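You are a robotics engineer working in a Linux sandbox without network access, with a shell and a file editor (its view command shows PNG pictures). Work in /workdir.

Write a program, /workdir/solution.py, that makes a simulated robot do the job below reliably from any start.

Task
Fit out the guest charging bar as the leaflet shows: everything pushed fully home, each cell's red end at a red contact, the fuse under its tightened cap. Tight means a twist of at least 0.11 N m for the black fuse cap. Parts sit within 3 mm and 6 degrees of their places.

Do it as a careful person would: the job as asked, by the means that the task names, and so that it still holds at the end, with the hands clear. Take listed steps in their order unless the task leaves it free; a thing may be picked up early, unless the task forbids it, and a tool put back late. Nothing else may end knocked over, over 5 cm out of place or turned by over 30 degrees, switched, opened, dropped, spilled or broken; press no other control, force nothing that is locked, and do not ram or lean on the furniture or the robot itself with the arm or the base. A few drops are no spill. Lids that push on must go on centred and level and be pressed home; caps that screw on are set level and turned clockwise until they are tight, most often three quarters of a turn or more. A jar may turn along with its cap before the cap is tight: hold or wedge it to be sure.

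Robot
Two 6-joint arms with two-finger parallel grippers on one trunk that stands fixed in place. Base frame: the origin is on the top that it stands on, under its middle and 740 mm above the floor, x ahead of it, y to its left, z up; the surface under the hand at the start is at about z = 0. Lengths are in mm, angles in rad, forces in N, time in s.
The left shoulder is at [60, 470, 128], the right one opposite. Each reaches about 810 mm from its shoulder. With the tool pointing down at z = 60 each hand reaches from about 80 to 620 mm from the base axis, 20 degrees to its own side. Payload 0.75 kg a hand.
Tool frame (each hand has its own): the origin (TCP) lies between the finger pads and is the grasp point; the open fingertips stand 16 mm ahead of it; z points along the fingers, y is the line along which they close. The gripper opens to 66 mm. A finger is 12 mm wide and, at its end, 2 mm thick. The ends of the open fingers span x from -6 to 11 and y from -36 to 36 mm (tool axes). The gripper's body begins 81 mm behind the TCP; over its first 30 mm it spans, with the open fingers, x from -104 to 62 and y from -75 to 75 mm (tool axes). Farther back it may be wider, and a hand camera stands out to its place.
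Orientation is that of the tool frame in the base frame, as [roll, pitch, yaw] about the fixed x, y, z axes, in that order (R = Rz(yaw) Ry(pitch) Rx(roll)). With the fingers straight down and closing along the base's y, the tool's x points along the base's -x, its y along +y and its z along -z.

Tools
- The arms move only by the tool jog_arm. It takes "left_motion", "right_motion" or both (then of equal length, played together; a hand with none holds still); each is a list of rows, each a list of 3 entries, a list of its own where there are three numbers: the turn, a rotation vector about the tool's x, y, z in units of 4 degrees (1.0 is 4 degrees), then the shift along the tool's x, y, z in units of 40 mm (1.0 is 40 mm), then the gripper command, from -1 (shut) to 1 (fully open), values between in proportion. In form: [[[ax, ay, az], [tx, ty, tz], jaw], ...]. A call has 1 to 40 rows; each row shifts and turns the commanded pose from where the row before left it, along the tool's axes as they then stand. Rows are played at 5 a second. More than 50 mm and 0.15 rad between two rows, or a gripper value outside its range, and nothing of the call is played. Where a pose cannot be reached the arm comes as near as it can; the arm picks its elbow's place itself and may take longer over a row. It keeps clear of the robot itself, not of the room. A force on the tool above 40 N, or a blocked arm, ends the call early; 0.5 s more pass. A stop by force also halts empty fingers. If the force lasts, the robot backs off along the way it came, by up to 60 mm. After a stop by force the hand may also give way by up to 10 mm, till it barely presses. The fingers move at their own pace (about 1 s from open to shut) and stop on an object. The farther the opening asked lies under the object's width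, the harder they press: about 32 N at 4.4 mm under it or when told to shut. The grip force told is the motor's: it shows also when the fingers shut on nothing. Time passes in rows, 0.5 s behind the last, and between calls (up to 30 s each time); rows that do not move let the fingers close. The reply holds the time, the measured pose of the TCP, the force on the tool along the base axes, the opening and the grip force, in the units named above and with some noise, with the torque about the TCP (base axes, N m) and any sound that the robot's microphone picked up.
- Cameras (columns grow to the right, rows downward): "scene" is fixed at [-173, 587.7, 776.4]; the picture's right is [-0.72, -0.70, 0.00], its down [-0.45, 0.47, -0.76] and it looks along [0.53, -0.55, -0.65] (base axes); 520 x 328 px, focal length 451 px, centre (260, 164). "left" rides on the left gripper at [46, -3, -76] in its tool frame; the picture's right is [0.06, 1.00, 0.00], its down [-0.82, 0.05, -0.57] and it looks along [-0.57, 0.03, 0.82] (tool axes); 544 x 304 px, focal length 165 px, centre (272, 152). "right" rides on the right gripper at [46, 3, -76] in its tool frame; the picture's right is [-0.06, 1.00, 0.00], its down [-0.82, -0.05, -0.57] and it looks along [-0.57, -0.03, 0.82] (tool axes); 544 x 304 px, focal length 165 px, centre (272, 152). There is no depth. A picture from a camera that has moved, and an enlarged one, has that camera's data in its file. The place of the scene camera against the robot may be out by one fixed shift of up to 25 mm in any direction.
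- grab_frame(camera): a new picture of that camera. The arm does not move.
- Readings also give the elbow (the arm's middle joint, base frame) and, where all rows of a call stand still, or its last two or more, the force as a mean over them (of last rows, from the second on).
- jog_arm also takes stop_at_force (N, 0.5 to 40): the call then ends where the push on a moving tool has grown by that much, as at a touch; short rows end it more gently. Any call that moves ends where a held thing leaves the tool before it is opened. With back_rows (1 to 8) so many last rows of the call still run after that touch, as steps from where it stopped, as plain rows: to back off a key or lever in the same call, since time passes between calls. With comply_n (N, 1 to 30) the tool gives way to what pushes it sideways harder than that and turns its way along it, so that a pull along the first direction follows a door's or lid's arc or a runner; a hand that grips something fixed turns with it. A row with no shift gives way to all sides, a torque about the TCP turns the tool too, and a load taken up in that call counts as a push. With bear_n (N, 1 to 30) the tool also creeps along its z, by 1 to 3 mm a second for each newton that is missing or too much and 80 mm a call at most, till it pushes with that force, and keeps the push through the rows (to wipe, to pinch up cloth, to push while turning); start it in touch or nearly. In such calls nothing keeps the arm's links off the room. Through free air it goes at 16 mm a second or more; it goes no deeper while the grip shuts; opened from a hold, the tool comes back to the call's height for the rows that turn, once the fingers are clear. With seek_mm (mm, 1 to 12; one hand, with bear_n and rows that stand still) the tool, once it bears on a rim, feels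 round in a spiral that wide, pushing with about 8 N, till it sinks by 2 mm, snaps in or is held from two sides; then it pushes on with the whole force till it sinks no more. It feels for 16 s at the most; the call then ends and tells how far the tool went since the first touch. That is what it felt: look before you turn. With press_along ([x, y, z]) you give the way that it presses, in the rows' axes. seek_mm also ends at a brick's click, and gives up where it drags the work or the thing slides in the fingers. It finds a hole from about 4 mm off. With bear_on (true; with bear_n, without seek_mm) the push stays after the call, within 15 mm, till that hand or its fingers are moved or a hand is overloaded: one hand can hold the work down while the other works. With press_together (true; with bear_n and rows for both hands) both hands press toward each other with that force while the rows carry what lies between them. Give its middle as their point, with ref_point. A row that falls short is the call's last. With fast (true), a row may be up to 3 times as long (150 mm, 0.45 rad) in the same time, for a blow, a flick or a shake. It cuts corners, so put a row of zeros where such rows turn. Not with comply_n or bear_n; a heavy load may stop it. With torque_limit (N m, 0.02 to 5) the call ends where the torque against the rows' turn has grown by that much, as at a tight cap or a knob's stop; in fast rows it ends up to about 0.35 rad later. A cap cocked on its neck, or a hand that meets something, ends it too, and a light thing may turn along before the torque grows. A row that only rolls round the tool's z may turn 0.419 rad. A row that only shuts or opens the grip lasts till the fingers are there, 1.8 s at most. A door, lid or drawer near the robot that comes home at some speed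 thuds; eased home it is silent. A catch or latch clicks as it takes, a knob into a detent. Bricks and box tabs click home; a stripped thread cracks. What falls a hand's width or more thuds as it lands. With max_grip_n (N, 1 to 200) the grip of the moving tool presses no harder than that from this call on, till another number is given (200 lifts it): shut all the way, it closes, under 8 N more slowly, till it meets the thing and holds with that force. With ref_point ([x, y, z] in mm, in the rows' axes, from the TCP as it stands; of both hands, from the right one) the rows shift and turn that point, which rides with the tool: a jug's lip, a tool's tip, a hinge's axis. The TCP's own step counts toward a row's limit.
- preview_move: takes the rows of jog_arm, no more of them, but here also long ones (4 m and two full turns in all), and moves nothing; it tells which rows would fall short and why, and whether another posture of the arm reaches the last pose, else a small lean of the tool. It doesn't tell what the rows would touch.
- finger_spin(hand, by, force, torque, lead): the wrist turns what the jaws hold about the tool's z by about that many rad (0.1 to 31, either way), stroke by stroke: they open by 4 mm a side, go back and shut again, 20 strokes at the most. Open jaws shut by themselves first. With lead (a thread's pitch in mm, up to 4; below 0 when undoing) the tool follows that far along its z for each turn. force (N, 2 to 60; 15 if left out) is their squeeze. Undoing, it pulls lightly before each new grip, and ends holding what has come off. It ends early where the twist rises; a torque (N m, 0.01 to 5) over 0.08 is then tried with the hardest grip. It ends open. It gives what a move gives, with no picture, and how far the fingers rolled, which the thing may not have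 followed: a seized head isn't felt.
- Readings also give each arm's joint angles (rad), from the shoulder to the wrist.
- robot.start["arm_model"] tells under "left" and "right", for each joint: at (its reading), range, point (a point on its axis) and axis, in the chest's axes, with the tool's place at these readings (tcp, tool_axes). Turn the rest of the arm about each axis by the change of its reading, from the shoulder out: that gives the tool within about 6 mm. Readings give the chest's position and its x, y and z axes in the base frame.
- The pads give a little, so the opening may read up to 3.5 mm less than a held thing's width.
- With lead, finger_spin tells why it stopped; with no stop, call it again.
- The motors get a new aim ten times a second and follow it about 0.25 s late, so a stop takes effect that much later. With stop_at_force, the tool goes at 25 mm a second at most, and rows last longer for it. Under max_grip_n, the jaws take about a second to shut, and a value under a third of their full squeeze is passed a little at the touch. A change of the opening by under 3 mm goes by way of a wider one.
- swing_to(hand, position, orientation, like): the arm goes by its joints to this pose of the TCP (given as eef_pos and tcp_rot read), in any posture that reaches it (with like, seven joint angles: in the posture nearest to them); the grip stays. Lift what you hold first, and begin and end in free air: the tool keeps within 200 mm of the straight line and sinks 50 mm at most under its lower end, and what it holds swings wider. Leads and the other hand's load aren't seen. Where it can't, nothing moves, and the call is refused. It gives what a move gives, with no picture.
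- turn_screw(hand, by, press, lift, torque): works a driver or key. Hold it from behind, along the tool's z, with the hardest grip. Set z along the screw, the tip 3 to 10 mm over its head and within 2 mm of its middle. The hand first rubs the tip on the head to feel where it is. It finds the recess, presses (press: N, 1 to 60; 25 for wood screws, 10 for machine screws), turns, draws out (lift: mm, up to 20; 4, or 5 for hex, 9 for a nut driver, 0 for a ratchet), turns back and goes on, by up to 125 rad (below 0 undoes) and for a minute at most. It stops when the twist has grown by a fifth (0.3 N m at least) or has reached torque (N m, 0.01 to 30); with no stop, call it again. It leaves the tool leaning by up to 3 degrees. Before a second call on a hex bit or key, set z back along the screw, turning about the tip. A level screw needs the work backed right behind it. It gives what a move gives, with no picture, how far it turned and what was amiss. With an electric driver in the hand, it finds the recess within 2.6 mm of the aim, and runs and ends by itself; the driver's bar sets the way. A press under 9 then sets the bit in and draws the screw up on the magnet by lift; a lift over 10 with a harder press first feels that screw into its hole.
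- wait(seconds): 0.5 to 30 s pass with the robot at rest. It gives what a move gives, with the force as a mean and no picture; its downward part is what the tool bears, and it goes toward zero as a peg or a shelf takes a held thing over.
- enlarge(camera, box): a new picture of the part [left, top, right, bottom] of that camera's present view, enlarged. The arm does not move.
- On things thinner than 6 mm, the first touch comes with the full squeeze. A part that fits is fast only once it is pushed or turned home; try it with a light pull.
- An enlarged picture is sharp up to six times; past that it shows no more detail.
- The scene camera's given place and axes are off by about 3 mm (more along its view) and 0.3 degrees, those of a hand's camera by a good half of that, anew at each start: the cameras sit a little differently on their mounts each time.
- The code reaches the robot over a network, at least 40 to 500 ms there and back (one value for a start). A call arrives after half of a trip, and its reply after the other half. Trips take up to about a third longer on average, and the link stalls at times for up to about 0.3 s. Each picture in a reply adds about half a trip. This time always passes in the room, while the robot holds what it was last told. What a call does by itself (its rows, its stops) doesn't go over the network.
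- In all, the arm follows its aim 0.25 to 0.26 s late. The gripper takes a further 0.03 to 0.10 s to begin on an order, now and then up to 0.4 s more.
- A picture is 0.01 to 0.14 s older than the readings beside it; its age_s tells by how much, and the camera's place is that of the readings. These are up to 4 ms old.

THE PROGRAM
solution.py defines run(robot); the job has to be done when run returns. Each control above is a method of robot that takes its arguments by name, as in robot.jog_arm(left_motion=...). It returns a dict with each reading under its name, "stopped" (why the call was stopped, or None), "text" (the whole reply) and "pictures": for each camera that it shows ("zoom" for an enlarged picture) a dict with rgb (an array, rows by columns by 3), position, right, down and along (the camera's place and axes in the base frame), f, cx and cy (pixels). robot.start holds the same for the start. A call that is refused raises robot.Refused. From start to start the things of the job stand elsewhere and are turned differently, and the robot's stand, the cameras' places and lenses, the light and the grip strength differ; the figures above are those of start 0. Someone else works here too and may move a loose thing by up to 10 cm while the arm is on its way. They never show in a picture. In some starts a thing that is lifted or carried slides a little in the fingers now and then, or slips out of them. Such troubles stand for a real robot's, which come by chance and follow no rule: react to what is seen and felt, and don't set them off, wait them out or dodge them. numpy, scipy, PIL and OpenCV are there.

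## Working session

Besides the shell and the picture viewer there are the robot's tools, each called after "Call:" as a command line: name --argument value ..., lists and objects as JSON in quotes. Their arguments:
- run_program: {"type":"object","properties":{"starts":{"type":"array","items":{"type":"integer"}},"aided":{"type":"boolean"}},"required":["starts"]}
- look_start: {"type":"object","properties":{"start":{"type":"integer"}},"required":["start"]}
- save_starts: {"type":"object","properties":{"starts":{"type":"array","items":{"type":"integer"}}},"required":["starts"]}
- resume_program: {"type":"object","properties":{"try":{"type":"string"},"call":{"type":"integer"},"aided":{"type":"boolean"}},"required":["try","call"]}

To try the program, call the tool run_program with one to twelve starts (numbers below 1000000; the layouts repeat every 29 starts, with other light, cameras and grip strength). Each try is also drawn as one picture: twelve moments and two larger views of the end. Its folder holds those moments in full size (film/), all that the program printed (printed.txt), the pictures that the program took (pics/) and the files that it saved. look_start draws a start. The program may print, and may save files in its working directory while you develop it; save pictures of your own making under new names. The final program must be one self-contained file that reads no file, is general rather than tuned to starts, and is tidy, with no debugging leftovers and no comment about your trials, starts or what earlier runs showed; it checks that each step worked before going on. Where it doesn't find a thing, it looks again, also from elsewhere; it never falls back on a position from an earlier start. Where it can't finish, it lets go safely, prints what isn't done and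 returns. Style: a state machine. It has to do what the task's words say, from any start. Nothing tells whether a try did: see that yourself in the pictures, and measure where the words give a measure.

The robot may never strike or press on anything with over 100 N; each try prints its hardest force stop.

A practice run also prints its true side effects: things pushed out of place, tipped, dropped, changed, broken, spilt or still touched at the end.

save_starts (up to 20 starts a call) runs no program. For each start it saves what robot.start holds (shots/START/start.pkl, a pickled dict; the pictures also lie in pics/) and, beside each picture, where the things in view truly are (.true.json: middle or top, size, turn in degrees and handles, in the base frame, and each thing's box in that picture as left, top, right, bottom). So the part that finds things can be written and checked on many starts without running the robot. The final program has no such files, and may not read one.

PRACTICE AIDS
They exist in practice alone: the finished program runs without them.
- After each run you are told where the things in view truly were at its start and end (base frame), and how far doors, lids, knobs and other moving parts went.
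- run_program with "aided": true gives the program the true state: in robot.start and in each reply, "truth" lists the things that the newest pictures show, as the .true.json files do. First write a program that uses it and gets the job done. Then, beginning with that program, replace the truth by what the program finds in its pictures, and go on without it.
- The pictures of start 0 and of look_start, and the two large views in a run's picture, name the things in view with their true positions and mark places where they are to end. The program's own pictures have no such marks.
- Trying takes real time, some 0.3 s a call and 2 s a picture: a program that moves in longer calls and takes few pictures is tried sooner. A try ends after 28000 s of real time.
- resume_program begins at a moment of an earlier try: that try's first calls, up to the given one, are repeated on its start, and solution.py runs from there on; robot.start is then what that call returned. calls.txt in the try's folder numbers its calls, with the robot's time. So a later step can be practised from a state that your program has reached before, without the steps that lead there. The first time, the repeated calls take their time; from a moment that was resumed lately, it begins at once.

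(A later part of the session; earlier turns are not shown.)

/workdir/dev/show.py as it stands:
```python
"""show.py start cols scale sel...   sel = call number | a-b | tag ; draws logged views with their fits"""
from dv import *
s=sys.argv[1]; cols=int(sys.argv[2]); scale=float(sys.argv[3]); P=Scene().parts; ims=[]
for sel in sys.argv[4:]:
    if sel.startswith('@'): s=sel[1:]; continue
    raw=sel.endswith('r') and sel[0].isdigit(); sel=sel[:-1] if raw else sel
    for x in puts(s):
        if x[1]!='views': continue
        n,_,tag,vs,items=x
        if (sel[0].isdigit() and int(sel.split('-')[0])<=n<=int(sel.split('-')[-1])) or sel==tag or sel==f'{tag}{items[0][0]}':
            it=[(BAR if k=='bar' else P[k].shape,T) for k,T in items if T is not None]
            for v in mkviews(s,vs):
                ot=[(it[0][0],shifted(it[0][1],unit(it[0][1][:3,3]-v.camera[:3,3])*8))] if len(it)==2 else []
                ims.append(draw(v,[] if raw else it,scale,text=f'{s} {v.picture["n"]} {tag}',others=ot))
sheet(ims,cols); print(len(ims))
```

View /tmp/m.jpg

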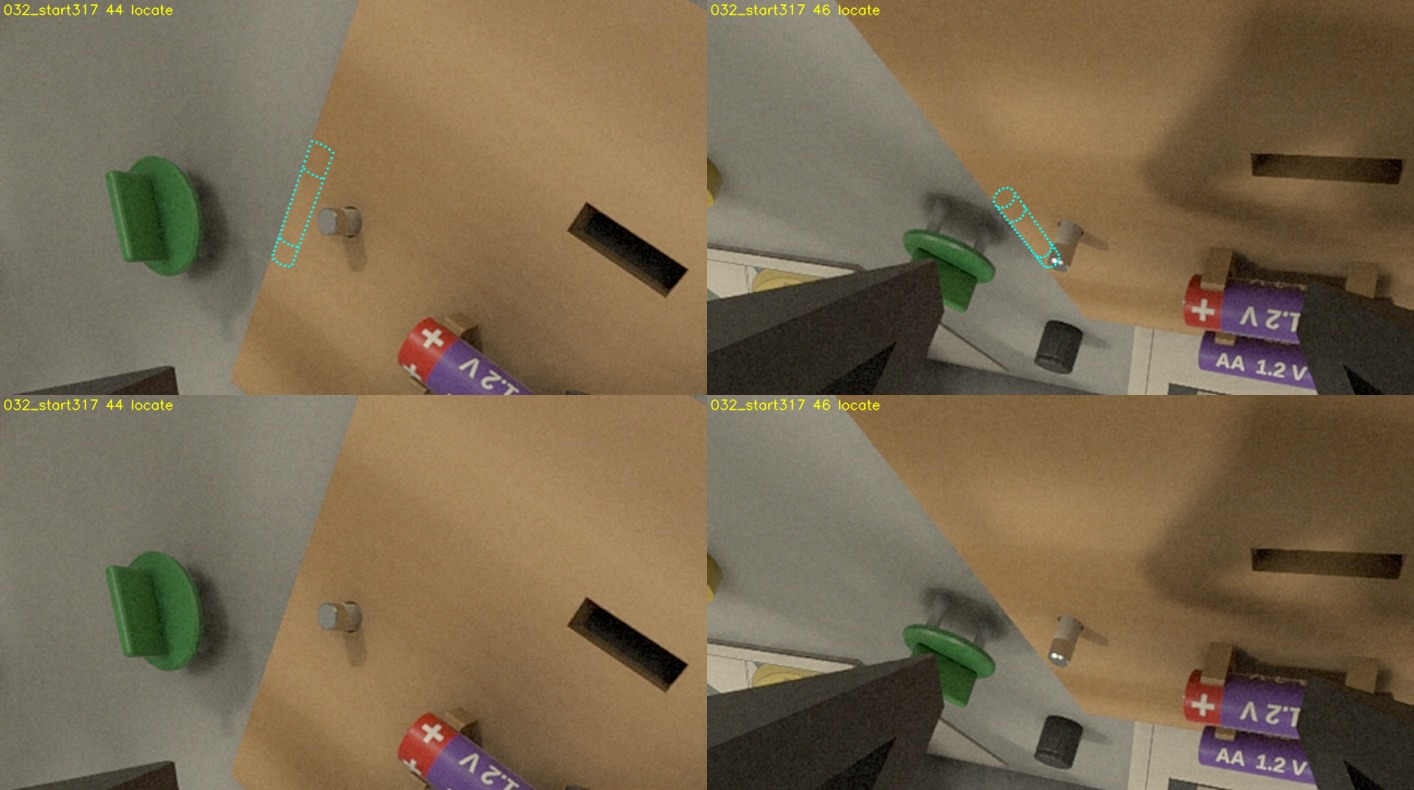

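```bash
cd /workdir/dev; cat src/30_vision.py
```

```text
# ---------------------------------------------------------------- seeing

# For each colour its hue, how far that may be off, and its least saturation.
HUES = {"red": (358, 12, 0.3), "green": (128, 24, 0.15), "yellow": (47, 9, 0.3), "teal": (180, 16, 0.2),
        "blue": (218, 17, 0.25), "purple": (262, 22, 0.2), "wood": (25, 12, 0.22)}


def likeness(colour, rgb):
    """How well white-balanced pixels, 1 being a socket's white, go with a named colour: 0 to 1."""
    if colour == "any":
        return np.ones(rgb.shape[:-1], np.float32)
    hue, saturation, value = np.moveaxis(cv2.cvtColor(np.maximum(rgb, 1e-3), cv2.COLOR_RGB2HSV), -1, 0)
    saturation = saturation * value / (value + 0.03)
    if colour in HUES:
        middle, width, least = HUES[colour]
        off = np.abs((hue - middle + 180) % 360 - 180)
        return ramp(off, width * 1.4, width * 0.8) * ramp(saturation, least, least + 0.15)
    if colour == "black":
        return ramp(value, 0.48, 0.32) * ramp(saturation, 0.5, 0.35)
    return ramp(value, 0.13, 0.25) * ramp(saturation, 0.38, 0.25)


def in_sight(eye, points, things):
    """Which points no thing hides from the eye."""
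    seen, rays = np.ones(len(points), bool), unit(points - eye)
    for shape, frame in things:
        near = seen & (norm(np.cross(apply(frame, shape.centre) - eye, rays)) < shape.radius + 2)
        if near.any():
            back = inv(frame)
            seen[near] = ~shape.hides(apply(back, eye), apply(back, points[near] - 3 * rays[near]), swell=0.7)
    return seen


class View:
    """A picture with the pose of its camera, whose x, y, z are right, down and along."""

    def __init__(self, picture, camera, white, covers=()):
        self.picture, self.rgb, self.f = picture, picture["rgb"], float(picture["f"])
        self.centre = np.array([picture["cx"], picture["cy"]], float) - 0.5
        self.size = np.array(self.rgb.shape[1::-1])
        self.camera, self.white, self.covers = camera, np.float32(white), list(covers)
        self.blurred = {}

    def image(self, level=0):
        if level not in self.blurred:
            self.blurred[level] = cv2.GaussianBlur(self.rgb / self.white, (0, 0), 0.6 * 2 ** level)
        return self.blurred[level]

    def project(self, points):
        local = apply(inv(self.camera), points)
        depth = np.maximum(local[..., 2], 1.0)
        return self.f * local[..., :2] / depth[..., None] + self.centre, depth

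    def rays(self, pixels):
        flat = (np.asarray(pixels, float) - self.centre) / self.f
        return flat @ self.camera[:3, :2].T + self.camera[:3, 2]

    def on_level(self, pixels, z):
        rays = self.rays(pixels)
        return self.camera[:3, 3] + rays * ((z - self.camera[2, 3]) / np.minimum(rays[..., 2:], -1e-3))

    def shows(self, points, others=(), border=3):
        """Which points are in the picture, hidden neither by the fingers nor by the other things."""
        pixels, depth = self.project(points)
        seen = np.all((pixels > border) & (pixels < self.size - 1 - border), axis=1) & (depth > 20)
        things = [(shape, self.camera @ frame) for shape, frame in self.covers] + list(others)
        seen[seen] = in_sight(self.camera[:3, 3], points[seen], things)
        return seen

    def mask(self, things):
        """The pixels that these things cover."""
        covered = np.zeros(self.size[::-1], np.uint8)
        for shape, frame in things:
            for solid in shape.solids:
                pixels, depth = self.project(apply(frame, solid.points))
                if depth.min() > 1:
                    cv2.fillConvexPoly(covered, cv2.convexHull(np.rint(pixels).astype(np.int32)), 1)
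        return covered

    def sample(self, pixels, level=0):
        pixels = pixels.astype(np.float32)
        return cv2.remap(self.image(level), pixels[..., 0], pixels[..., 1], cv2.INTER_LINEAR,
                         borderMode=cv2.BORDER_REPLICATE)


def contrast(change, level):
    """The size of a colour change against the local brightness; hue counts more than shade."""
    shade = change.mean(-1)
    return np.sqrt(shade ** 2 + 1.5 * ((change - shade[..., None]) ** 2).sum(-1)) / (level + 0.12)


class Scan:
    """How much each place across a shape's expected edges looks like such an edge in one view."""
    HALF = 12

    def __init__(self, view, shape, frame, reach, others=()):
        eye = apply(inv(frame), view.camera[:3, 3])
        pixel = norm(np.clip(eye, shape.low, shape.high) - eye) / view.f
        self.spacing = max(3.5 * pixel, 0.35 * reach, min(shape.radius / 45, 1.6))
        line = shape.outline(eye, self.spacing)
        line = line.only(view.shows(apply(frame, line.points), others))
        self.line, self.count = line, len(line.points)
        if not self.count:
            return
        points = apply(frame, line.points)
        self.pixels, depth = view.project(points)
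        along = unit(view.project(points + 0.1 * line.tangents @ frame[:3, :3].T)[0] - self.pixels)
        self.normals = np.column_stack([-along[:, 1], along[:, 0]])
        self.pixel = float(np.median(depth)) / view.f
        level = int(np.clip(np.ceil(np.log2(reach / self.pixel / (self.HALF - 2))), 0, 3))
        self.step = 2 ** level
        self.reach = max(reach / self.pixel, 2.0)
        slant = (self.normals * (self.pixels - view.centre)).sum(1) / view.f
        pull = np.column_stack([self.normals, -slant]) @ view.camera[:3, :3].T * (view.f / depth)[:, None]
        self.jacobian = np.hstack([pull, np.cross(points - frame[:3, 3], pull)])
        self.weights = shape.weights[line.owners]
        self.find_peaks(view, level, along, shape.kinds[line.owners], shape.colours[line.owners])

    def find_peaks(self, view, level, along, kinds, colours):
        offsets = np.arange(-self.HALF - 3, self.HALF + 4) * self.step
        across = self.pixels[:, None] + offsets[:, None] * self.normals[:, None]
        before, middle, after = (view.sample(across + k * 1.3 * self.step * along[:, None], level) for k in (-1, 0, 1))
        profile = (before + middle + after) / 3
        shade = profile.mean(-1)
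        light = shade[:, self.HALF - 2:self.HALF + 9].mean(1, keepdims=True)
        change = profile[:, 3:-1] - profile[:, 1:-3]
        strength = contrast(change, light)
        strength[kinds == DARK_INSIDE] *= change[kinds == DARK_INSIDE].mean(-1) > 0
        strength[kinds == LIGHT_INSIDE] *= change[kinds == LIGHT_INSIDE].mean(-1) < 0
        pale = profile[..., 1:].mean(-1)
        ridge = (pale[:, 2:-2] - (pale[:, :-4] + pale[:, 4:]) / 2) / (light + 0.12)
        strength[kinds == DARK_LINE] = 2 * np.maximum(-ridge[kinds == DARK_LINE], 0)
        strength[kinds == LIGHT_LINE] = np.maximum(ridge[kinds == LIGHT_LINE], 0)
        left, here, right = strength[:, :-2], strength[:, 1:-1], strength[:, 2:]
        askew = contrast((after - before)[:, 3:-3], light) / 1.3
        self.merit = here ** 2 / (here ** 2 + 0.06 ** 2 + 4 * askew ** 2) * ((here >= left) & (here > right))
        self.merit *= 0.6 + 0.4 * here / (cv2.dilate(here, np.ones((1, 9), np.uint8)) + 1e-6)
        for colour in np.unique(colours[colours > 0]):
            rows = colours == colour
            inside = likeness(COLOURS[colour], profile[rows])
            self.merit[rows] *= 0.15 + 0.85 * np.maximum(inside[:, :-6], inside[:, 1:-5])
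        bend = np.minimum(left - 2 * here + right, -1e-6)
        self.places = offsets[3:-3] + self.step * np.clip((left - right) / (2 * bend), -0.5, 0.5)

    def match(self, expected, spread):
        """For each sample the offset of the best edge near the expected one, and its merit."""
        merit = self.merit * np.exp(-0.5 * ((self.places - expected[:, None]) / spread) ** 2)
        best = merit.argmax(1)
        rows = np.arange(self.count)
        return self.places[rows, best], merit[rows, best]


@dataclass
class Fit:
    frame: np.ndarray
    support: float = 0.0
    length: float = 0.0
    information: np.ndarray = field(default_factory=lambda: np.zeros((6, 6)))
    belief: float = 1.0

    @property
    def evidence(self):
        return (self.support * self.belief - 0.15) * self.length ** 0.5


def stiffness(shift, angle, axes=np.eye(3), lever=(0, 0, 0)):
    """The information of a pose known to these spreads along and about the given axes, at the end of a lever."""
    spreads = np.r_[np.broadcast_to(shift, 3), np.broadcast_to(angle, 3)]
    both = np.kron(np.eye(2), axes)
    both[3:, :3] = np.cross(lever, axes.T).T
    return both @ np.diag(1 / spreads ** 2) @ both.T


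def fit_shape(views, shape, frame, reaches, prior=None, others=(), slack=0.0):
    """Move a shape until its edges lie on the pictures' edges, searching as far as each reach in turn.

    The prior is (pose, information). All views but the last may be off by about the slack."""
    anchor, hold = prior if prior is not None else (frame, stiffness(100.0, 3.0))
    size = 6 + 3 * (len(views) - 1)
    result, slips, tether = Fit(frame), np.zeros((len(views), 3)), 1 / max(slack, 1e-3) ** 2
    for reach in reaches:
        scans = [(k, Scan(view, shape, shifted(frame, slips[k]), reach, others)) for k, view in enumerate(views)]
        scans = [(k, scan) for k, scan in scans if scan.count > 5]
        if not scans:
            return Fit(frame)
        step = np.zeros(size)
        for share in (0.6, 0.45, 0.3, 0.3):
            seen, pull = np.zeros((size, size)), np.zeros(size)
            found = length = 0.0
            for k, scan in scans:
                rows = np.zeros((scan.count, size))
                rows[:, :6] = scan.jacobian
                if k < len(views) - 1:
                    rows[:, 6 + 3 * k:9 + 3 * k] = scan.jacobian[:, :3]
                spread = max(scan.reach * share, 0.9)
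                offset, merit = scan.match(rows @ step, spread)
                weights = merit * scan.weights / (1.5 * spread) ** 2
                seen += rows.T @ (rows * weights[:, None])
                pull += rows.T @ (offset * weights)
                found += (merit * scan.weights).sum() * scan.spacing
                length += scan.weights.sum() * scan.spacing
            system = seen + np.diag(np.r_[np.zeros(6), np.full(size - 6, tether)])
            system[:6, :6] += hold + stiffness(3 * reach, 3 * reach / shape.radius)
            pull += np.r_[hold @ gap(anchor, frame), -tether * slips[:-1].ravel()]
            step = np.linalg.solve(system, pull)
        frame = nudged(frame, step)
        slips[:-1] += step[6:].reshape(-1, 3)
        result = Fit(frame, found / length, length, seen[:6, :6])
    return result


def narrowing(widest, views, frame):
    """Reaches from the widest down to what the sharpest view resolves."""
    finest = max(1.7 * min(norm(frame[:3, 3] - view.camera[:3, 3]) / view.f for view in views), 0.3)
    return np.geomspace(max(widest, finest), finest, max(int(np.log(widest / finest) / 0.55), 0) + 2)


def best_fit(views, shape, guesses, spread, prior=None, others=(), slack=0.0, tries=6):
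    """The best of several fits: from each guess, and from poses scattered about them and the best so far."""
    scatter = np.random.default_rng(0).normal(size=(tries, 6)) * spread * np.repeat([0.4, 0.4 / shape.radius], 3)
    wide, narrow = (narrowing(reach, views, guesses[0]) for reach in (spread, 0.4 * spread))

    def worth(fit):
        if prior is None:
            return fit.evidence
        off = gap(fit.frame, prior[0])
        return fit.evidence - 0.002 * fit.length ** 0.5 * (off @ prior[1] @ off)

    fits = [fit_shape(views, shape, guess, reaches, prior, others, slack) for guess in guesses for reaches in (wide, narrow)]
    for k, step in enumerate(scatter):
        start = guesses[0] if k % 3 == 2 else max(fits, key=worth).frame
        fits.append(fit_shape(views, shape, nudged(start, step), narrow, prior, others, slack))
    return max(fits, key=worth)
```

```bash
cd /workdir/dev; awk '/== LOCATE yellow/{f=1} f' ../runs/032_start314/log.txt | grep -v "== \(CHOOSE\|PLAN\|APPROACH\|RECOVER\|LOCATE\)" | cut -c1-190 | head -120
```

```text
[462 844s] located [463.8 40.9 13.1 72.6 -75.8 27.8] [0.76 0.76 0.76] 1.00 moved [-1.6 0.7 2.8 4.6 -1.8 1.3]
[462 844s] leg left w 59 tilt -90.00 tool [461.6 21. 25.3 178.6 -16.9 1.7] goal [138.1 74.2 11.3 72.6 -75.8 -89.5] False
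[466 860s] near [-0.4 -1.6 -1.7 0.4 1.6 0.5] 0.74 0.76 174.96 1.00
[468 862s] near [ 0.4 -0.4 -0.7 -0.1 0.4 0. ] 0.74 0.77 170.23 1.00
[468 862s] == GRIP yellow night light cpu 88
[469 864s] miss 18 [-0.57 -0.25 -1.13] [-3.5, 4.1, 3.0]
[472 868s] miss 0 [-0.4 -0.1 -1.18] [-1.0, 1.4, -4.1]
[473 870s] opening 58.30 of 59 miss [-0.4 0.75 -2.01] 7.60
[474 871s] opening 58.00 of 59 miss [-0.91 0.77 -2.75] 27.70
[474 871s] == CARRY yellow night light cpu 88
[475 873s] == SET_DOWN yellow night light cpu 88
[476 882s] STOPPED stopped in row 39 (left hand): the held thing left the tool; the commanded pose is now the measured one
[476 882s] SETBACK stopped in row 39 (left hand): the held thing left the tool; the commanded pose is now the measured one
[477 884s] == SET_DOWN yellow night light cpu 88
[478 885s] SETBACK it slipped out of the fingers
[484 893s] located [157.1 86.7 77. 115.3 34.3 -75.4] [0. 0. 0.] 1.00 moved [ 20.3 16.1 15.5 -82.8 5. 9.1]
[484 893s] == SEARCH yellow night light cpu 90
[488 898s] searched [416.7 116.6 22.8 0. 0. 90. ] 0.00 1.00
[488 898s] SETBACK it was not where it had been
[488 898s] == SURVEY yellow night light cpu 90
[514 933s] found yellow night light [ 483.2 -497.5 11.5 -20.8 -32.1 -89.8] 0.44 0.66
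[519 949s] located [ 483.6 -511.1 10.6 -5. -17.7 -98.8] [0.21 0.31 0.2 ] 1.00 moved [ 0.4 -13.5 -1. 13.1 -15.4 -2.2]
[519 949s] leg right w 28 tilt 40.00 tool [ 485.1 -499.6 55. -165.7 26. -151.7] goal [231.1 146.2 80. 0. 0. -90.2] True
[522 958s] near [ 1.3 0.8 -4.3 -0.3 -0.9 -2.3] 0.29 0.27 140.55 0.91
[524 959s] near [ 0.7 -0.3 -1.1 -0.6 0.4 -1.6] 0.28 0.28 137.06 0.91
[524 959s] == GRIP yellow night light cpu 100
[527 963s] miss 18 [ 0.62 0.24 -0.27] [10.6, -2.1, -1.8]
[529 966s] miss 0 [-0.16 -0.09 0.02] [-0.7, -0.2, 5.3]
[530 969s] opening 0.00 of 28 miss [0.3 0.26 2.9 ] 22.90
[531 971s] SETBACK the fingers did not close on it as planned
[536 980s] located [ 486.9 -510.6 11. 12.3 27.3 72.4] [0.22 0.18 0.13] 0.69 moved [ 1.3 -0.1 5.8 -6.5 9.5 -7.8]
[536 980s] == SEARCH yellow night light cpu 102
[540 987s] searched [ 489.1 -450.9 9.5 -3.7 4.3 -90.9] 0.35 0.72
[540 987s] SETBACK it was not where it had been
[544 995s] located [ 489.5 -453.3 9.2 5.1 -0.5 89.7] [0.17 0.26 0.23] 0.83 moved [ 0.4 -2.4 -0.3 -3.8 1.5 0.7]
[544 995s] leg right w 28 tilt 30.00 tool [ 488.3 -453.7 54.7 179.4 24.9 179.5] goal [ 127.7 -255.1 8.9 30. 0. -120. ] False
[547 1006s] near [ 3.1 -1.1 -3.6 0.9 -1.4 -0.2] 0.19 0.15 103.79 0.97
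[547 1006s] SETBACK it is no longer there
[551 1011s] located [ 485.7 -443.4 10.7 8.7 -20.2 95.4] [0.26 0.27 0.24] 1.00 moved [-3.9 9.9 1.5 19.5 4.4 6.2]
[551 1011s] leg right w 29 tilt 31.26 tool [ 487.8 -459.5 52.8 148.6 12. 152. ] goal [ 136. -259.9 5.4 75.4 0. -120. ] False
[554 1023s] near [ 3.9 -0.4 -2.9 2. 1.6 -0.1] 0.27 0.29 101.51 0.94
[556 1025s] near [ 1.6 1.9 -1.6 2.1 0.1 -2.1] 0.29 0.30 83.72 0.98
[556 1025s] == GRIP yellow night light cpu 114
[557 1027s] miss 18 [ 0.12 0.24 -0.74] [1.1, -1.6, 4.4]
[558 1028s] miss 0 [-0.43 -0.2 -0.99] [-7.5, -0.5, 5.0]
[559 1032s] opening 0.00 of 29 miss [-1.51 -0.67 -0.48] 23.30
[560 1034s] SETBACK the fingers did not close on it as planned
[565 1041s] located [ 489. -443.9 10.9 15.6 -22.3 94.2] [0.2 0. 0.17] 0.70 moved [-2.2 -2.1 4.6 -2.4 4.9 3.6]
[565 1041s] leg right w 60 tilt 29.05 tool [ 490.1 -444.5 38. -135.3 6.6 -148.3] goal [ 129.1 -266.6 9.8 58.4 -54.1 -121.8] False
[568 1049s] near [ 1.6 0.2 -4.6 0.3 0. -0.2] 0.25 0.23 51.81 0.91
[570 1051s] near [ 0. -0.2 -0.3 0.6 -0.3 0.1] 0.24 0.23 58.84 0.92
[570 1051s] == GRIP yellow night light cpu 120
[572 1054s] miss 18 [ 0.36 -0.25 1.17] [-3.7, -2.5, 2.0]
[575 1058s] miss 0 [-1.58 -3.57 -4.96] [-6.5, 6.1, 21.4]
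[575 1058s] SETBACK the fingers met something
[580 1067s] located [ 497.4 -461.2 9.1 3.3 -0.2 -119.7] [0.16 0.16 0.21] 0.63 moved [ 6.8 -17.3 3.2 -27.2 -12.8 -36.8]
[580 1067s] leg right w 28 tilt 20.00 tool [ 491.7 -459.7 54.8 -178. 22.7 -179. ] goal [ 124.9 -253.5 10.1 -17.5 -9.8 31.5] False
[583 1076s] near [ 5.6 2.1 -7.2 -0.5 1.7 0.1] 0.31 0.21 41.97 0.95
[585 1078s] near [ 0.3 0.2 -1. -0.2 0.5 0.2] 0.32 0.24 32.57 0.96
[585 1078s] == GRIP yellow night light cpu 126
[586 1080s] miss 18 [0.75 0.77 1.86] [-8.2, -0.4, 1.8]
[589 1084s] miss 0 [-0.85 -0.58 -0.23] [11.3, 1.4, -2.2]
[590 1088s] opening 0.00 of 28 miss [0.85 0.24 0.48] 6.00
[591 1089s] SETBACK the fingers did not close on it as planned
[596 1096s] located [ 502.4 -491.1 47.1 72.3 58.9 174.7] [0.16 0.25 0.18] 1.00 moved [ -1. -32.3 46.2 -75.5 37.1 55.4]
[596 1096s] leg right w 28 tilt -30.00 tool [ 488.3 -450.5 57.8 114.1 20.4 46.7] goal [118.9 269.8 5.4 75.4 0. 0. ] False
[599 1108s] near [ 2.4 -0.8 -4.7 1. 0.4 -0.8] 0.29 0.37 63.34 0.91
[601 1110s] near [-0.9 -0.1 0.8 0.3 0.2 -0.3] 0.24 0.02 57.95 0.60
[601 1110s] SETBACK it is no longer there
[606 1120s] located [ 487.7 -469.1 24.9 16. 15.7 -86.1] [0. 0. 0.18] 1.00 moved [-17. 22.9 -17.4 100.1 -22.1 -23.2]
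[606 1120s] leg right w 28 tilt 30.00 tool [ 474.4 -484.6 66.7 -171.3 51.3 -112.6] goal [231.1 146.2 80. 0. 0. -90.2] True
[609 1125s] near [-1. -1.2 0.6 -0.5 -1. 0.9] 0.15 0.11 143.67 0.37
[609 1125s] SETBACK it is no longer there
[613 1130s] located [ 497.4 -476.8 10. 17. -6.8 88. ] [0.03 0. 0. ] 1.00 moved [ 9.7 -7.7 -15. -9.2 32.3 0.8]
[613 1130s] == SEARCH yellow night light cpu 132
[617 1136s] searched [ 389.6 -660.5 10.6 25.8 21.2 166.4] 0.33 0.70
[617 1136s] SETBACK it was not where it had been
[617 1136s] == FINISH yellow night light cpu 136
```

```bash
cd /workdir/dev; cat src/70_plan.py
```

```text
# ---------------------------------------------------------------- planning

BACK, LIFT, HOVER = 80.0, 45.0, 30.0
VIEW_WAYS = np.array([EZ] + [turn(EZ * bearing * DEG) @ turn(EY * slant * DEG) @ EZ
                             for slant in (10, 20, 30, 42, 55) for bearing in range(0, 360, 30)])


def route_to(arm, goal, things, load=None, margin=20.0):
    """Joint angles that lead to a pose clear of the things, or None. The load is points in the tool's frame."""
    points = np.vstack([both_fingers(FINGER_POINTS[::2], arm.opening), BODY_POINTS] + ([] if load is None else [load]))
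    stops = [arm.joints, arm.joints_for(goal)]
    ends = [arm.tool_at(joints) for joints in stops]
    rooms = [clearance(apply(tool, points), things) for tool in ends]
    for tool, joints in zip(ends, list(stops)):
        inward = unit((arm.shoulder - apply(tool, -HAND * EZ)) * (1, 1, 0))
        for height in (50, 110, 180, 250):
            trials = arm.joints_for(np.array([shifted(tool, height * EZ + inward * pull) for pull in range(0, 300, 10)]))
            stops.append(np.clip(trials[np.argmax(trials[:, 2] > min(joints[2], 0.6) - 0.01)], LOWEST, HIGHEST))
        stops.append(np.r_[arm.joints_for(pose((270, arm.sign * max(arm.sign * tool[1, 3], 60), 260), DOWN))[:5], joints[5]])

    def span(first, second):
        return np.abs(stops[second] - stops[first]) @ (500, 400, 250, 150, 150, 80)

    def clear(first, second):
        for joints in np.linspace(stops[first], stops[second], int(span(first, second) / 25) + 2)[1:]:
            tool = arm.tool_at(joints)
            needed = min([margin] + [room - 2 + 0.1 * norm((tool - end)[:3, 3]) for room, end in zip(rooms, ends)])
            if clearance(apply(tool, points), things) < needed:
                return False
        return True

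    queue, reached = [(0.0, [0])], set()
    while queue:
        length, path = heapq.heappop(queue)
        last = path[-1]
        if last not in reached and (last == 0 or clear(*path[-2:])):
            if last == 1:
                return [stops[k] for k in path[1:]]
            reached.add(last)
            for k in set(range(len(stops))) - reached:
                heapq.heappush(queue, (length + span(last, k) + span(k, 1) - span(last, 1) + 30, path + [k]))
    return route_to(arm, goal, things, load, margin / 2) if margin > 5 else None


def viewpoints(arm, target, distance):
    """Poses of the tool, by way and roll, from which its camera sees a point clear of the fingers."""
    eyes = np.array([pose(target + distance * way, axes_from(-way, EY)) for way in VIEW_WAYS])
    rolls = np.array([spin(roll * DEG) for roll in range(0, 360, 30)])
    sight = pose(arm.mount[:3, 3], turn(EY * -9 * DEG))
    return eyes[:, None] @ rolls @ inv(sight)


def reach_cost(arm, tools, lift=LIFT, back=BACK):
    """How awkward it is for an arm to be at these poses, over them and behind them; infinite out of reach."""
    raised = tools.copy()
    raised[..., 2, 3] += lift
    least = np.min([leeway(arm.joints_for(poses)) for poses in (tools, raised, tools @ pose(-back * EZ))], axis=0)
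    return np.where(least > 0.04, 1.5 * ramp(least, 0.3, 0.04) ** 2, np.inf)


def room_cost(tool, width, things, give=0.0, back=BACK):
    """How cramped the hand is as it comes to a grip or leaves it, and how wide it should open for that.

    The fingers may nudge things by as much as is given."""
    body = clearance(apply(tool, np.vstack([BODY_POINTS, BODY_POINTS[::3] - back * EZ])), things)
    best = (np.inf, min(width + 6, OPEN))
    if body < 5 - give:
        return best
    for opening in sorted({min(width + extra, OPEN) for extra in (16, 10, 6)}, reverse=True):
        points = both_fingers(FINGER_POINTS, opening)
        path = np.vstack([points, both_fingers(FINGER_TIP, width + 2), both_fingers(FINGER_TIP, (width + opening) / 2)]
                         + [both_fingers(FINGER_TIP, opening) - step * EZ for step in (8, 16, 26, 38)])
        path = apply(tool, path)
        room = clearance(path, things, 5)
        if room > -0.5 - give and path[:, 2].min() > -0.5:
            best = min(best, (3 * (max(4.5 - room, 0) / 5) ** 2 + 0.8 * ramp(opening - width, 16, 6) ** 2, opening))
        if room > 4.5 or room < -8 - give:
            break
    return best[0] + 1.5 * ramp(body, 20, 5) ** 2, best[1]


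def seating_cost(part, grip, tool):
    """How poorly a grip, with the tool so posed at the seat, serves to seat the part."""
    slant = np.arccos(np.clip(-tool[2, 2], -1, 1))
    if not grip.seats or slant > part.fitting.slant * DEG:
        return np.inf
    if part.fitting is CLIP:
        return (slant / (30 * DEG)) ** 2 + 20 * abs(tool[2, 1])
    return ((grip.tilt - part.best_tilt) / (45 * DEG)) ** 2 + 2.5 * (part.fitting is USB and slant > 65 * DEG)


def resting_places(part, scene, ups, present):
    """Poses other than the present one, with one of these ways up, in which a part can be set on the free table, and their cost."""
    things, places = scene.things(part, BAR, TRUNK), []
    for y in (-250, -170, -80, 80, 170, 250):
        spot = np.array([scene.bar[0, 3] - 112, y, 0])
        if clearance(spot + lathe([(20, 13), (50, 13)], count=12), things) > 12:
            for up, yaw in itertools.product(ups, range(0, 360, 30)):
                frame = spin(yaw * DEG) @ pose(axes=turn_between(up, EZ)) @ pose(-part.shape.centre)
                frame = shifted(frame, spot - apply(frame, part.shape.points)[:, 2].min() * EZ)
                if norm(gap(part.nearest_alike(frame, present), present) * np.repeat([1, 60], 3)) > 40:
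                    places.append((frame, 4.0 if up[2] > 0.9 and part.fitting is not SCREW else 2.5))
    return places


def places_to_leave(part, scene, arm, frame, inside, width):
    """Poses on the table, the best first, for a part at this pose that lies so in an arm's hand."""
    places = resting_places(part, scene, part.rests + [frame[2, :3], -inside[2, :3]], frame)
    if places:
        frames = np.array([part.nearest_alike(place, pose(axes=DOWN) @ inside) if not part.folds and abs(place[2, 2]) < 0.5 else place
                           for place, _ in places])
        tools, things = frames @ inv(inside), scene.things(part)
        steady = np.array([max(abs(place[2, :3] @ up) for up in part.rests) > 0.98 for place in frames])
        costs = reach_cost(arm, tools) + [toll for _, toll in places] + 2.0 * ~steady + norm((frames - frame)[:, :3, 3]) / 300
        yield from (frames[k] for k in np.argsort(costs) if costs[k] < np.inf and room_cost(tools[k], width, things)[0] < np.inf)


@dataclass
class Leg:
    """One carry: by which arm and grip, and to which pose of the part."""
    arm: Arm
    grip: Grip
    goal: np.ndarray
    seats: bool


class Planner:
    """Finds the cheapest way to a part's seat, if need be with the part set down and gripped anew on the way."""

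    def __init__(self, part, scene, arms, give=0.0, without=None):
        self.part, self.scene, self.arms, self.give, self.things = part, scene, arms, give, scene.things(part, without)
        self.frail = [other for other in scene.parts if other.seated and other.fitting is USB]
        self.tools = np.array([grip.tool for grip in part.grips])
        self.alike = np.unique([self.kind_of(grip) for grip in part.grips], axis=0, return_inverse=True)[1].ravel()
        self.frames, self.tolls, self.backs, self.costs, self.checked = [], [], [], [], set()

    def kind_of(self, grip):
        """What is the same for grips that the part's symmetry turns into each other."""
        level = grip.tool[:, 1 if abs(grip.tool[2, 1]) < 0.5 else 2]
        bearing = complex(*level[:2]) ** self.part.folds
        return np.round(np.r_[grip.tool[2], grip.width, bearing.real, bearing.imag] + 1e-4, 2) + 0.0

    def awkwardness(self, tools, height, lift=LIFT, back=BACK):
        """For each arm the cost of these poses of the tool, at which the hand must keep a height over the table."""
        slant = np.arccos(np.clip(-tools[:, 2, 2], -1, 1))
        usable = ((tools[:, 2, :3] @ BODY_POINTS.T).min(1) + tools[:, 2, 3] > height) & (slant < 85 * DEG)
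        costs = np.full((len(self.arms), len(tools)), np.inf)
        if usable.any():
            costs[:, usable] = [reach_cost(arm, tools[usable], lift, back) for arm in self.arms]
        for failed in self.part.failures:
            apart = np.minimum(angle_between(tools, failed), angle_between(tools, failed @ spin(np.pi)) + 15 * DEG)
            costs += 2.5 * ramp(apart, 50 * DEG, 0) * (norm(tools[:, :3, 3] - failed[:3, 3]) < 30)
        return costs + 0.4 * (slant / (45 * DEG)) ** 2

    def tightness(self, tool, width, give, back=BACK):
        """The cost of the hand's room, and of coming near a seated USB part, which leans at a touch."""
        hand = np.vstack([both_fingers(FINGER_POINTS, width + 10), BODY_POINTS, BODY_POINTS[::3] - back * EZ])
        near = min((other.shape.distance(apply(inv(other.frame) @ tool, hand)).min() for other in self.frail), default=np.inf)
        return room_cost(tool, width, self.things, give, back)[0] + 3 * ramp(near, 11, 4) ** 2 if near > 4 - give else np.inf

    def add_place(self, frame, toll, height, lift=LIFT, back=BACK):
        self.frames.append(frame)
        self.tolls.append(toll)
        self.backs.append(back)
        self.costs.append(self.awkwardness(frame @ self.tools, height, lift, back) + [grip.cost / 2 for grip in self.part.grips])

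    def check(self, place, k):
        """Add the cost of the room that a grip has at a place. Returns whether that was known already."""
        if (place, k) in self.checked:
            return True
        self.checked.add((place, k))
        grip, give = self.part.grips[k], self.give if place < 2 else 0.0
        self.costs[place][:, k] += self.tightness(self.frames[place] @ grip.tool, grip.width, give, self.backs[place])
        return False

    def cheapest(self):
        """The cost and the carries, as (arm, place, grip, place, grip), of the way from place 0 to place 1."""
        order = np.argsort(self.alike, kind="stable")
        firsts = np.searchsorted(self.alike[order], np.arange(self.alike.max() + 1))
        kinds = np.minimum.reduceat(np.array(self.costs)[..., order], firsts, axis=2).reshape(len(self.frames), -1)
        onward, stops = [kinds[1]], []
        for _ in range(3):
            stops.append(kinds + ((kinds + onward[-1]).min(1) + self.tolls)[:, None])
            onward.append(np.minimum(kinds[1], stops[-1].min(0)))
        place, carries = 0, []
        total = (kinds[0] + onward[-1]).min()
        while place != 1 and total < np.inf:
            rest = onward.pop()
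            choice = (kinds[place] + rest).argmin()
            goal = 1 if rest[choice] == kinds[1, choice] else stops[len(onward) - 1][:, choice].argmin()
            side, kind = divmod(choice, len(firsts))
            taken, left = (np.where(self.alike == kind, self.costs[end][side], np.inf).argmin() for end in (place, goal))
            carries.append((side, place, taken, goal, left))
            place = goal
        return total, carries

    def solve(self):
        while True:
            total, carries = self.cheapest()
            if all([self.check(*end) for carry in carries for end in (carry[1:3], carry[3:5])]):
                return total, carries

    def first_leg(self):
        part, seat = self.part, self.scene.seat_of(self.part)
        self.add_place(part.frame, np.inf, 5)
        self.add_place(seat, np.inf, 5, part.entry + HOVER, 0)
        self.costs[1] += [seating_cost(part, grip, seat @ grip.tool) for grip in part.grips]
        total, carries = self.solve()
        if total > 4:
            for place in (0, 1):
                for k in np.flatnonzero(self.costs[place].min(0) < np.inf):
                    self.check(place, k)
            for frame, toll in resting_places(part, self.scene, part.rests + [part.frame[2, :3]] * (part.stopovers > 0), part.frame):
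                self.add_place(frame, toll, 9)
            total, carries = self.solve()
        if not carries:
            return self.leg_aside() if self.costs[0].min() > 2.5 or part.stopovers <= part.setbacks else None
        side, _, taken, goal, left = carries[0]
        return Leg(self.arms[side], part.grips[taken], self.frames[goal] @ self.tools[left] @ inv(self.tools[taken]), goal == 1)

    def leg_aside(self):
        """A carry to the free table, for which the grip may be askew."""
        part = self.part
        grips = [variant for grip in part.grips if (part.frame @ grip.tool)[2, 2] < -0.45 for variant in grip.variants()]
        tools = part.frame @ np.array([grip.tool for grip in grips]).reshape(-1, 4, 4)
        costs = self.awkwardness(tools, 5) + [grip.cost / 2 for grip in grips]
        queue = [(costs[side, k], False, side, k) for side, k in np.argwhere(costs < np.inf)]
        heapq.heapify(queue)
        while queue:
            cost, checked, side, k = heapq.heappop(queue)
            if checked:
                for goal in places_to_leave(part, self.scene, self.arms[side], part.frame, inv(grips[k].tool), grips[k].width):
                    return Leg(self.arms[side], grips[k], goal, False)
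            elif (room := self.tightness(tools[k], grips[k].width, self.give)) < np.inf:
                heapq.heappush(queue, (cost + room, True, side, k))
        return None
```

```bash
cd /workdir/dev; cat src/75_rig.py; python3 show.py 032_start314 3 1.0 488 514
```

```text
# ---------------------------------------------------------------- moving and looking

class Setback(Exception):
    """A step did not work."""


def unless_stopped(stopped):
    if stopped:
        raise Setback(str(stopped))


class Rig:
    """The two arms in the scene; one works while the other is parked."""

    def __init__(self, robot, scene):
        self.arms = [Arm(robot, "left"), Arm(robot, "right")]
        self.scene, self.sightings = scene, []

    def other(self, arm):
        return self.arms[arm is self.arms[0]]

    def home(self, arm):
        return pose((230, arm.sign * 480, 260), DOWN)

    def parked(self, arm):
        return norm(arm.tool[:3, 3] - self.home(arm)[:3, 3]) < 60

    def park(self, arm):
        if not self.parked(arm):
            arm.swing(route_to(arm, self.home(arm), self.scene.things()) or [arm.joints_for(self.home(arm))])

    def travel(self, arm, route):
        if route is None:
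            raise Setback("there is no clear way")
        self.park(self.other(arm))
        unless_stopped(arm.swing(route))

    def look_at(self, target, distance, points, dislike, upright=0.0):
        """Photograph the points along the least disliked of the VIEW_WAYS to the target that a camera can take."""
        things, options = self.scene.things(), []
        for arm in self.arms:
            tools = viewpoints(arm, target, distance)
            costs = (dislike[:, None] + upright * (1 - (tools @ arm.mount)[..., 1, 0])).ravel()
            tools = tools.reshape(-1, 4, 4)
            joints = arm.joints_for(tools)
            costs += 0.15 * np.abs(joints - arm.joints).sum(1) + 0.3 * self.parked(arm)
            options += [(costs[k], arm, tools[k]) for k in np.flatnonzero(leeway(joints) > 0.08)]
        for _, arm, tool in sorted(options, key=lambda option: option[0]):
            if clearance(apply(tool, np.vstack([both_fingers(FINGER_POINTS, OPEN), BODY_POINTS])), things) > 22:
                route = route_to(arm, tool, things)
                if route:
                    arm.jaw = 1.0
                    self.travel(arm, route)
                    return arm, arm.photograph(points)
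        return None, None

    def hidden(self, target, distance, points, without):
        """For each of the VIEW_WAYS to a target, the share of the points that other things hide."""
        things = self.scene.things(without)
        return np.array([1 - in_sight(target + distance * way, points, things).mean() for way in VIEW_WAYS])

    def look_twice(self, target, distance, radius, points, without):
        """Views of a place from two sides, from which as few of the points as possible are hidden."""
        hidden, views = self.hidden(target, distance, points, without), []
        for apart, strictness in ((15 * DEG, 1.5), (45 * DEG, 6)):
            angles = np.arccos(np.clip(VIEW_WAYS @ (unit(views[0].camera[:3, 3] - target) if views else EZ), -1, 1))
            view = self.look_at(target, distance, target + radius * sphere_points(30), 4 * hidden + strictness * (angles - apart) ** 2)[1]
            views += [view] if view else []
        return views

    def sight_bar(self, arm, view, reaches):
        """Add what a view shows of the bar to the calibration."""
        bar = self.scene.bar
        fit = None if bar is None else fit_shape([view], BAR, bar, reaches, None, self.scene.things(BAR, TRUNK, LEAFLET))
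        if reaches[0] > 10 and (fit is None or fit.support < 0.62):
            found = find_bar(view)
            fit = found if found and (fit is None or found.frame[:3, 1] @ bar[:3, 1] > 0 and found.support > fit.support) else fit
        if fit is None or fit.support < 0.5 or fit.length < 600:
            return None
        self.sightings.append(Sighting.of(arm, view, fit))
        bar = pose(fit.frame[:3, 3] * (1, 1, 0), axes_from(EZ, fit.frame[:3, 1])) if bar is None else bar
        self.scene.bar = calibrate(self.arms, self.sightings, bar, 100.0)
        return fit

    def calibrate(self, arm):
        """Find the arm's fingertips in its camera, and its joints' offsets and the colour white on the bar."""
        good = 0
        for x, y, z, yaw in ((240, 130, 270, 0), (300, 190, 230, -75), (330, 100, 200, 50),
                             (260, 20, 250, 0), (200, 60, 280, -20), (340, 260, 260, -30)):
            self.travel(arm, [arm.joints_for(pose((x, arm.sign * y, z), turn(EZ * arm.sign * yaw * DEG) @ DOWN))])
            if arm.mount is arm.told_mount:
                tips = fit_fingertips(arm, [arm.photograph(apply(arm.tool, box(20, 84, (-8, 20)))).picture])
                arm.mount = inv(tips.frame) @ arm.told_mount if tips.support > 0.4 else arm.mount
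                D.log("tips", ps(tips.frame), tips.support)  #D
            bar = self.scene.bar
            view = arm.photograph(box((150, 380), (-380, 380), 80) if bar is None else apply(bar, box(160, (-290, 260), (30, 40))))
            fit = self.sight_bar(arm, view, (25, 16, 12, 9, 6, 4, 2.5, 1.5))
            D.log("bar", fit and fit.support, ps(self.scene.bar), arm.offsets / DEG)  #D
            if fit:
                plates = apply(fit.frame, np.vstack([rectangle(64, 64, PLATE_TOP, y=k * PITCH) for k in range(-2, 3)]))
                pixels = view.project(plates[view.shows(plates)])[0]
                arm.white = np.percentile(view.sample(pixels[None])[0] * view.white, 75, axis=0)
                good += 1
            if good == 3:
                return
        if good < 2:
            raise Setback("the bar is not to be seen")

    def survey(self, shift):
        """Views of the whole work place from above, from stations shifted by so much."""
        shots = []
        for side, (x, y) in itertools.product((-1, 1), ((-60, 100), (-60, 300), (95, 300), (95, 100), (250, 100), (250, 300))):
            target = apply(self.scene.bar, (x, side * y - 10, 20)) + shift
            arm, view = self.look_at(target, 310, target + box(200, 420, 0), 6 * norm(VIEW_WAYS[:, :2]), 3.0)
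            if view:
                shots.append((arm, arm.joints, view))
                self.sight_bar(arm, view, (6, 4, 2.5, 1.5))
        for arm, joints, view in shots:
            view.camera = arm.tool_at(joints) @ arm.mount
        return [view for _, _, view in shots]


class Hold:
    """A part in a hand."""

    def __init__(self, arm, part, grip):
        self.arm, self.part, self.grip = arm, part, grip
        self.pads = np.array([PAD_X, 0, 11])
        self.inside = self.pinched(inv(arm.tool) @ part.frame)
        self.support = self.best_support = 0.0

    def pinched(self, inside):
        """The nearest pose in the hand in which the part lies flat between the pads."""
        off = gap(inside @ self.grip.tool @ pose(self.pads), pose(self.pads))
        return nudged(pose(self.pads), off * (1, 0, 1, 0, 1, 0)) @ pose(-self.pads) @ inv(self.grip.tool)

    @property
    def frame(self):
        return self.arm.tool @ self.inside

    @property
    def lost(self):
        return self.arm.opening < 2.0

    @property
    def load(self):
        return apply(self.inside, self.part.shape.hull)

    def tool_for(self, frame):
        return frame @ inv(self.inside)

    def check(self, stopped=None):
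        if self.lost:
            raise Setback("it slipped out of the fingers")
        unless_stopped(stopped)

    def sight(self, view, others):
        """See anew how the part lies between the pads; search widely unless it is just as it was."""
        tool, shape, rounded = self.arm.tool, self.part.shape, self.grip.rounded
        expected = self.frame if rounded else tool @ self.pinched(self.inside)

        def fitted(guesses, slide, swing, tries):
            twist = max(swing, 0.05) if rounded else 0.02
            doubt = stiffness((slide, 0.5, slide), (twist, swing, twist), tool[:3, :3], apply(tool, self.pads) - expected[:3, 3])
            return best_fit([view], shape, guesses, min(slide * 1.5, 4), (expected, doubt), others, tries=tries)

        fit = fitted([self.frame], 1.5, 0.004, 0 if self.support else 3)
        if fit.support < 0.9 * self.best_support or not self.support or rounded:
            slides = [np.r_[down * -tool[2, :3] * (1, 0, 1), 0, swing * DEG, 0]
                      for down, swing in itertools.product((0, 5, -5), (0, 10, -10, 22, -22))]
            guesses = [tool @ nudged(pose(self.pads), slide) @ pose(-self.pads) @ self.inside for slide in slides]
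            slid = fitted(guesses + [self.frame @ spin(angle * DEG) for angle in (-24, -12, 12, 24) if rounded], 4.0, 0.2, 6)
            D.log("  slid", dg(gap(inv(tool) @ slid.frame, self.inside)), slid.evidence / fit.evidence)  #D
            fit = slid if slid.evidence > 1.15 * max(fit.evidence, 0) else fit
        D.log("  in hand", dg(gap(inv(tool) @ fit.frame, self.inside)), fit.support, fit.length)  #D
        self.inside, self.support = inv(tool) @ fit.frame, fit.support
        self.best_support = max(self.best_support, fit.support)


class Aim:
    """Where a seat's opening may be, sideways from where it is seen, given the places at which it was not.

    A part lies less surely along the pads than across them."""

    def __init__(self, play, closing):
        self.play = play
        steps = np.linspace(-1, 1, 41) * (2 + 3 * play)
        self.places = np.array(list(itertools.product(steps, repeat=2)))
        across = self.places @ unit(closing[:2])
        along = (norm(self.places) ** 2 - across ** 2) / (1 + 0.5 * play) ** 2
        self.odds = (1 + (across ** 2 + along) / (0.6 + 0.4 * play) ** 2) ** -2

    def catch(self, offsets):
        return ramp(norm(self.places - offsets[..., None, :]), self.play + 0.4, self.play - 0.3)

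    def missed(self, *offsets):
        self.odds *= (1 - 0.5 * self.catch(np.array(offsets))).prod(0)

    def best(self):
        return self.places[(self.catch(self.places) @ self.odds).argmax()]


14
```

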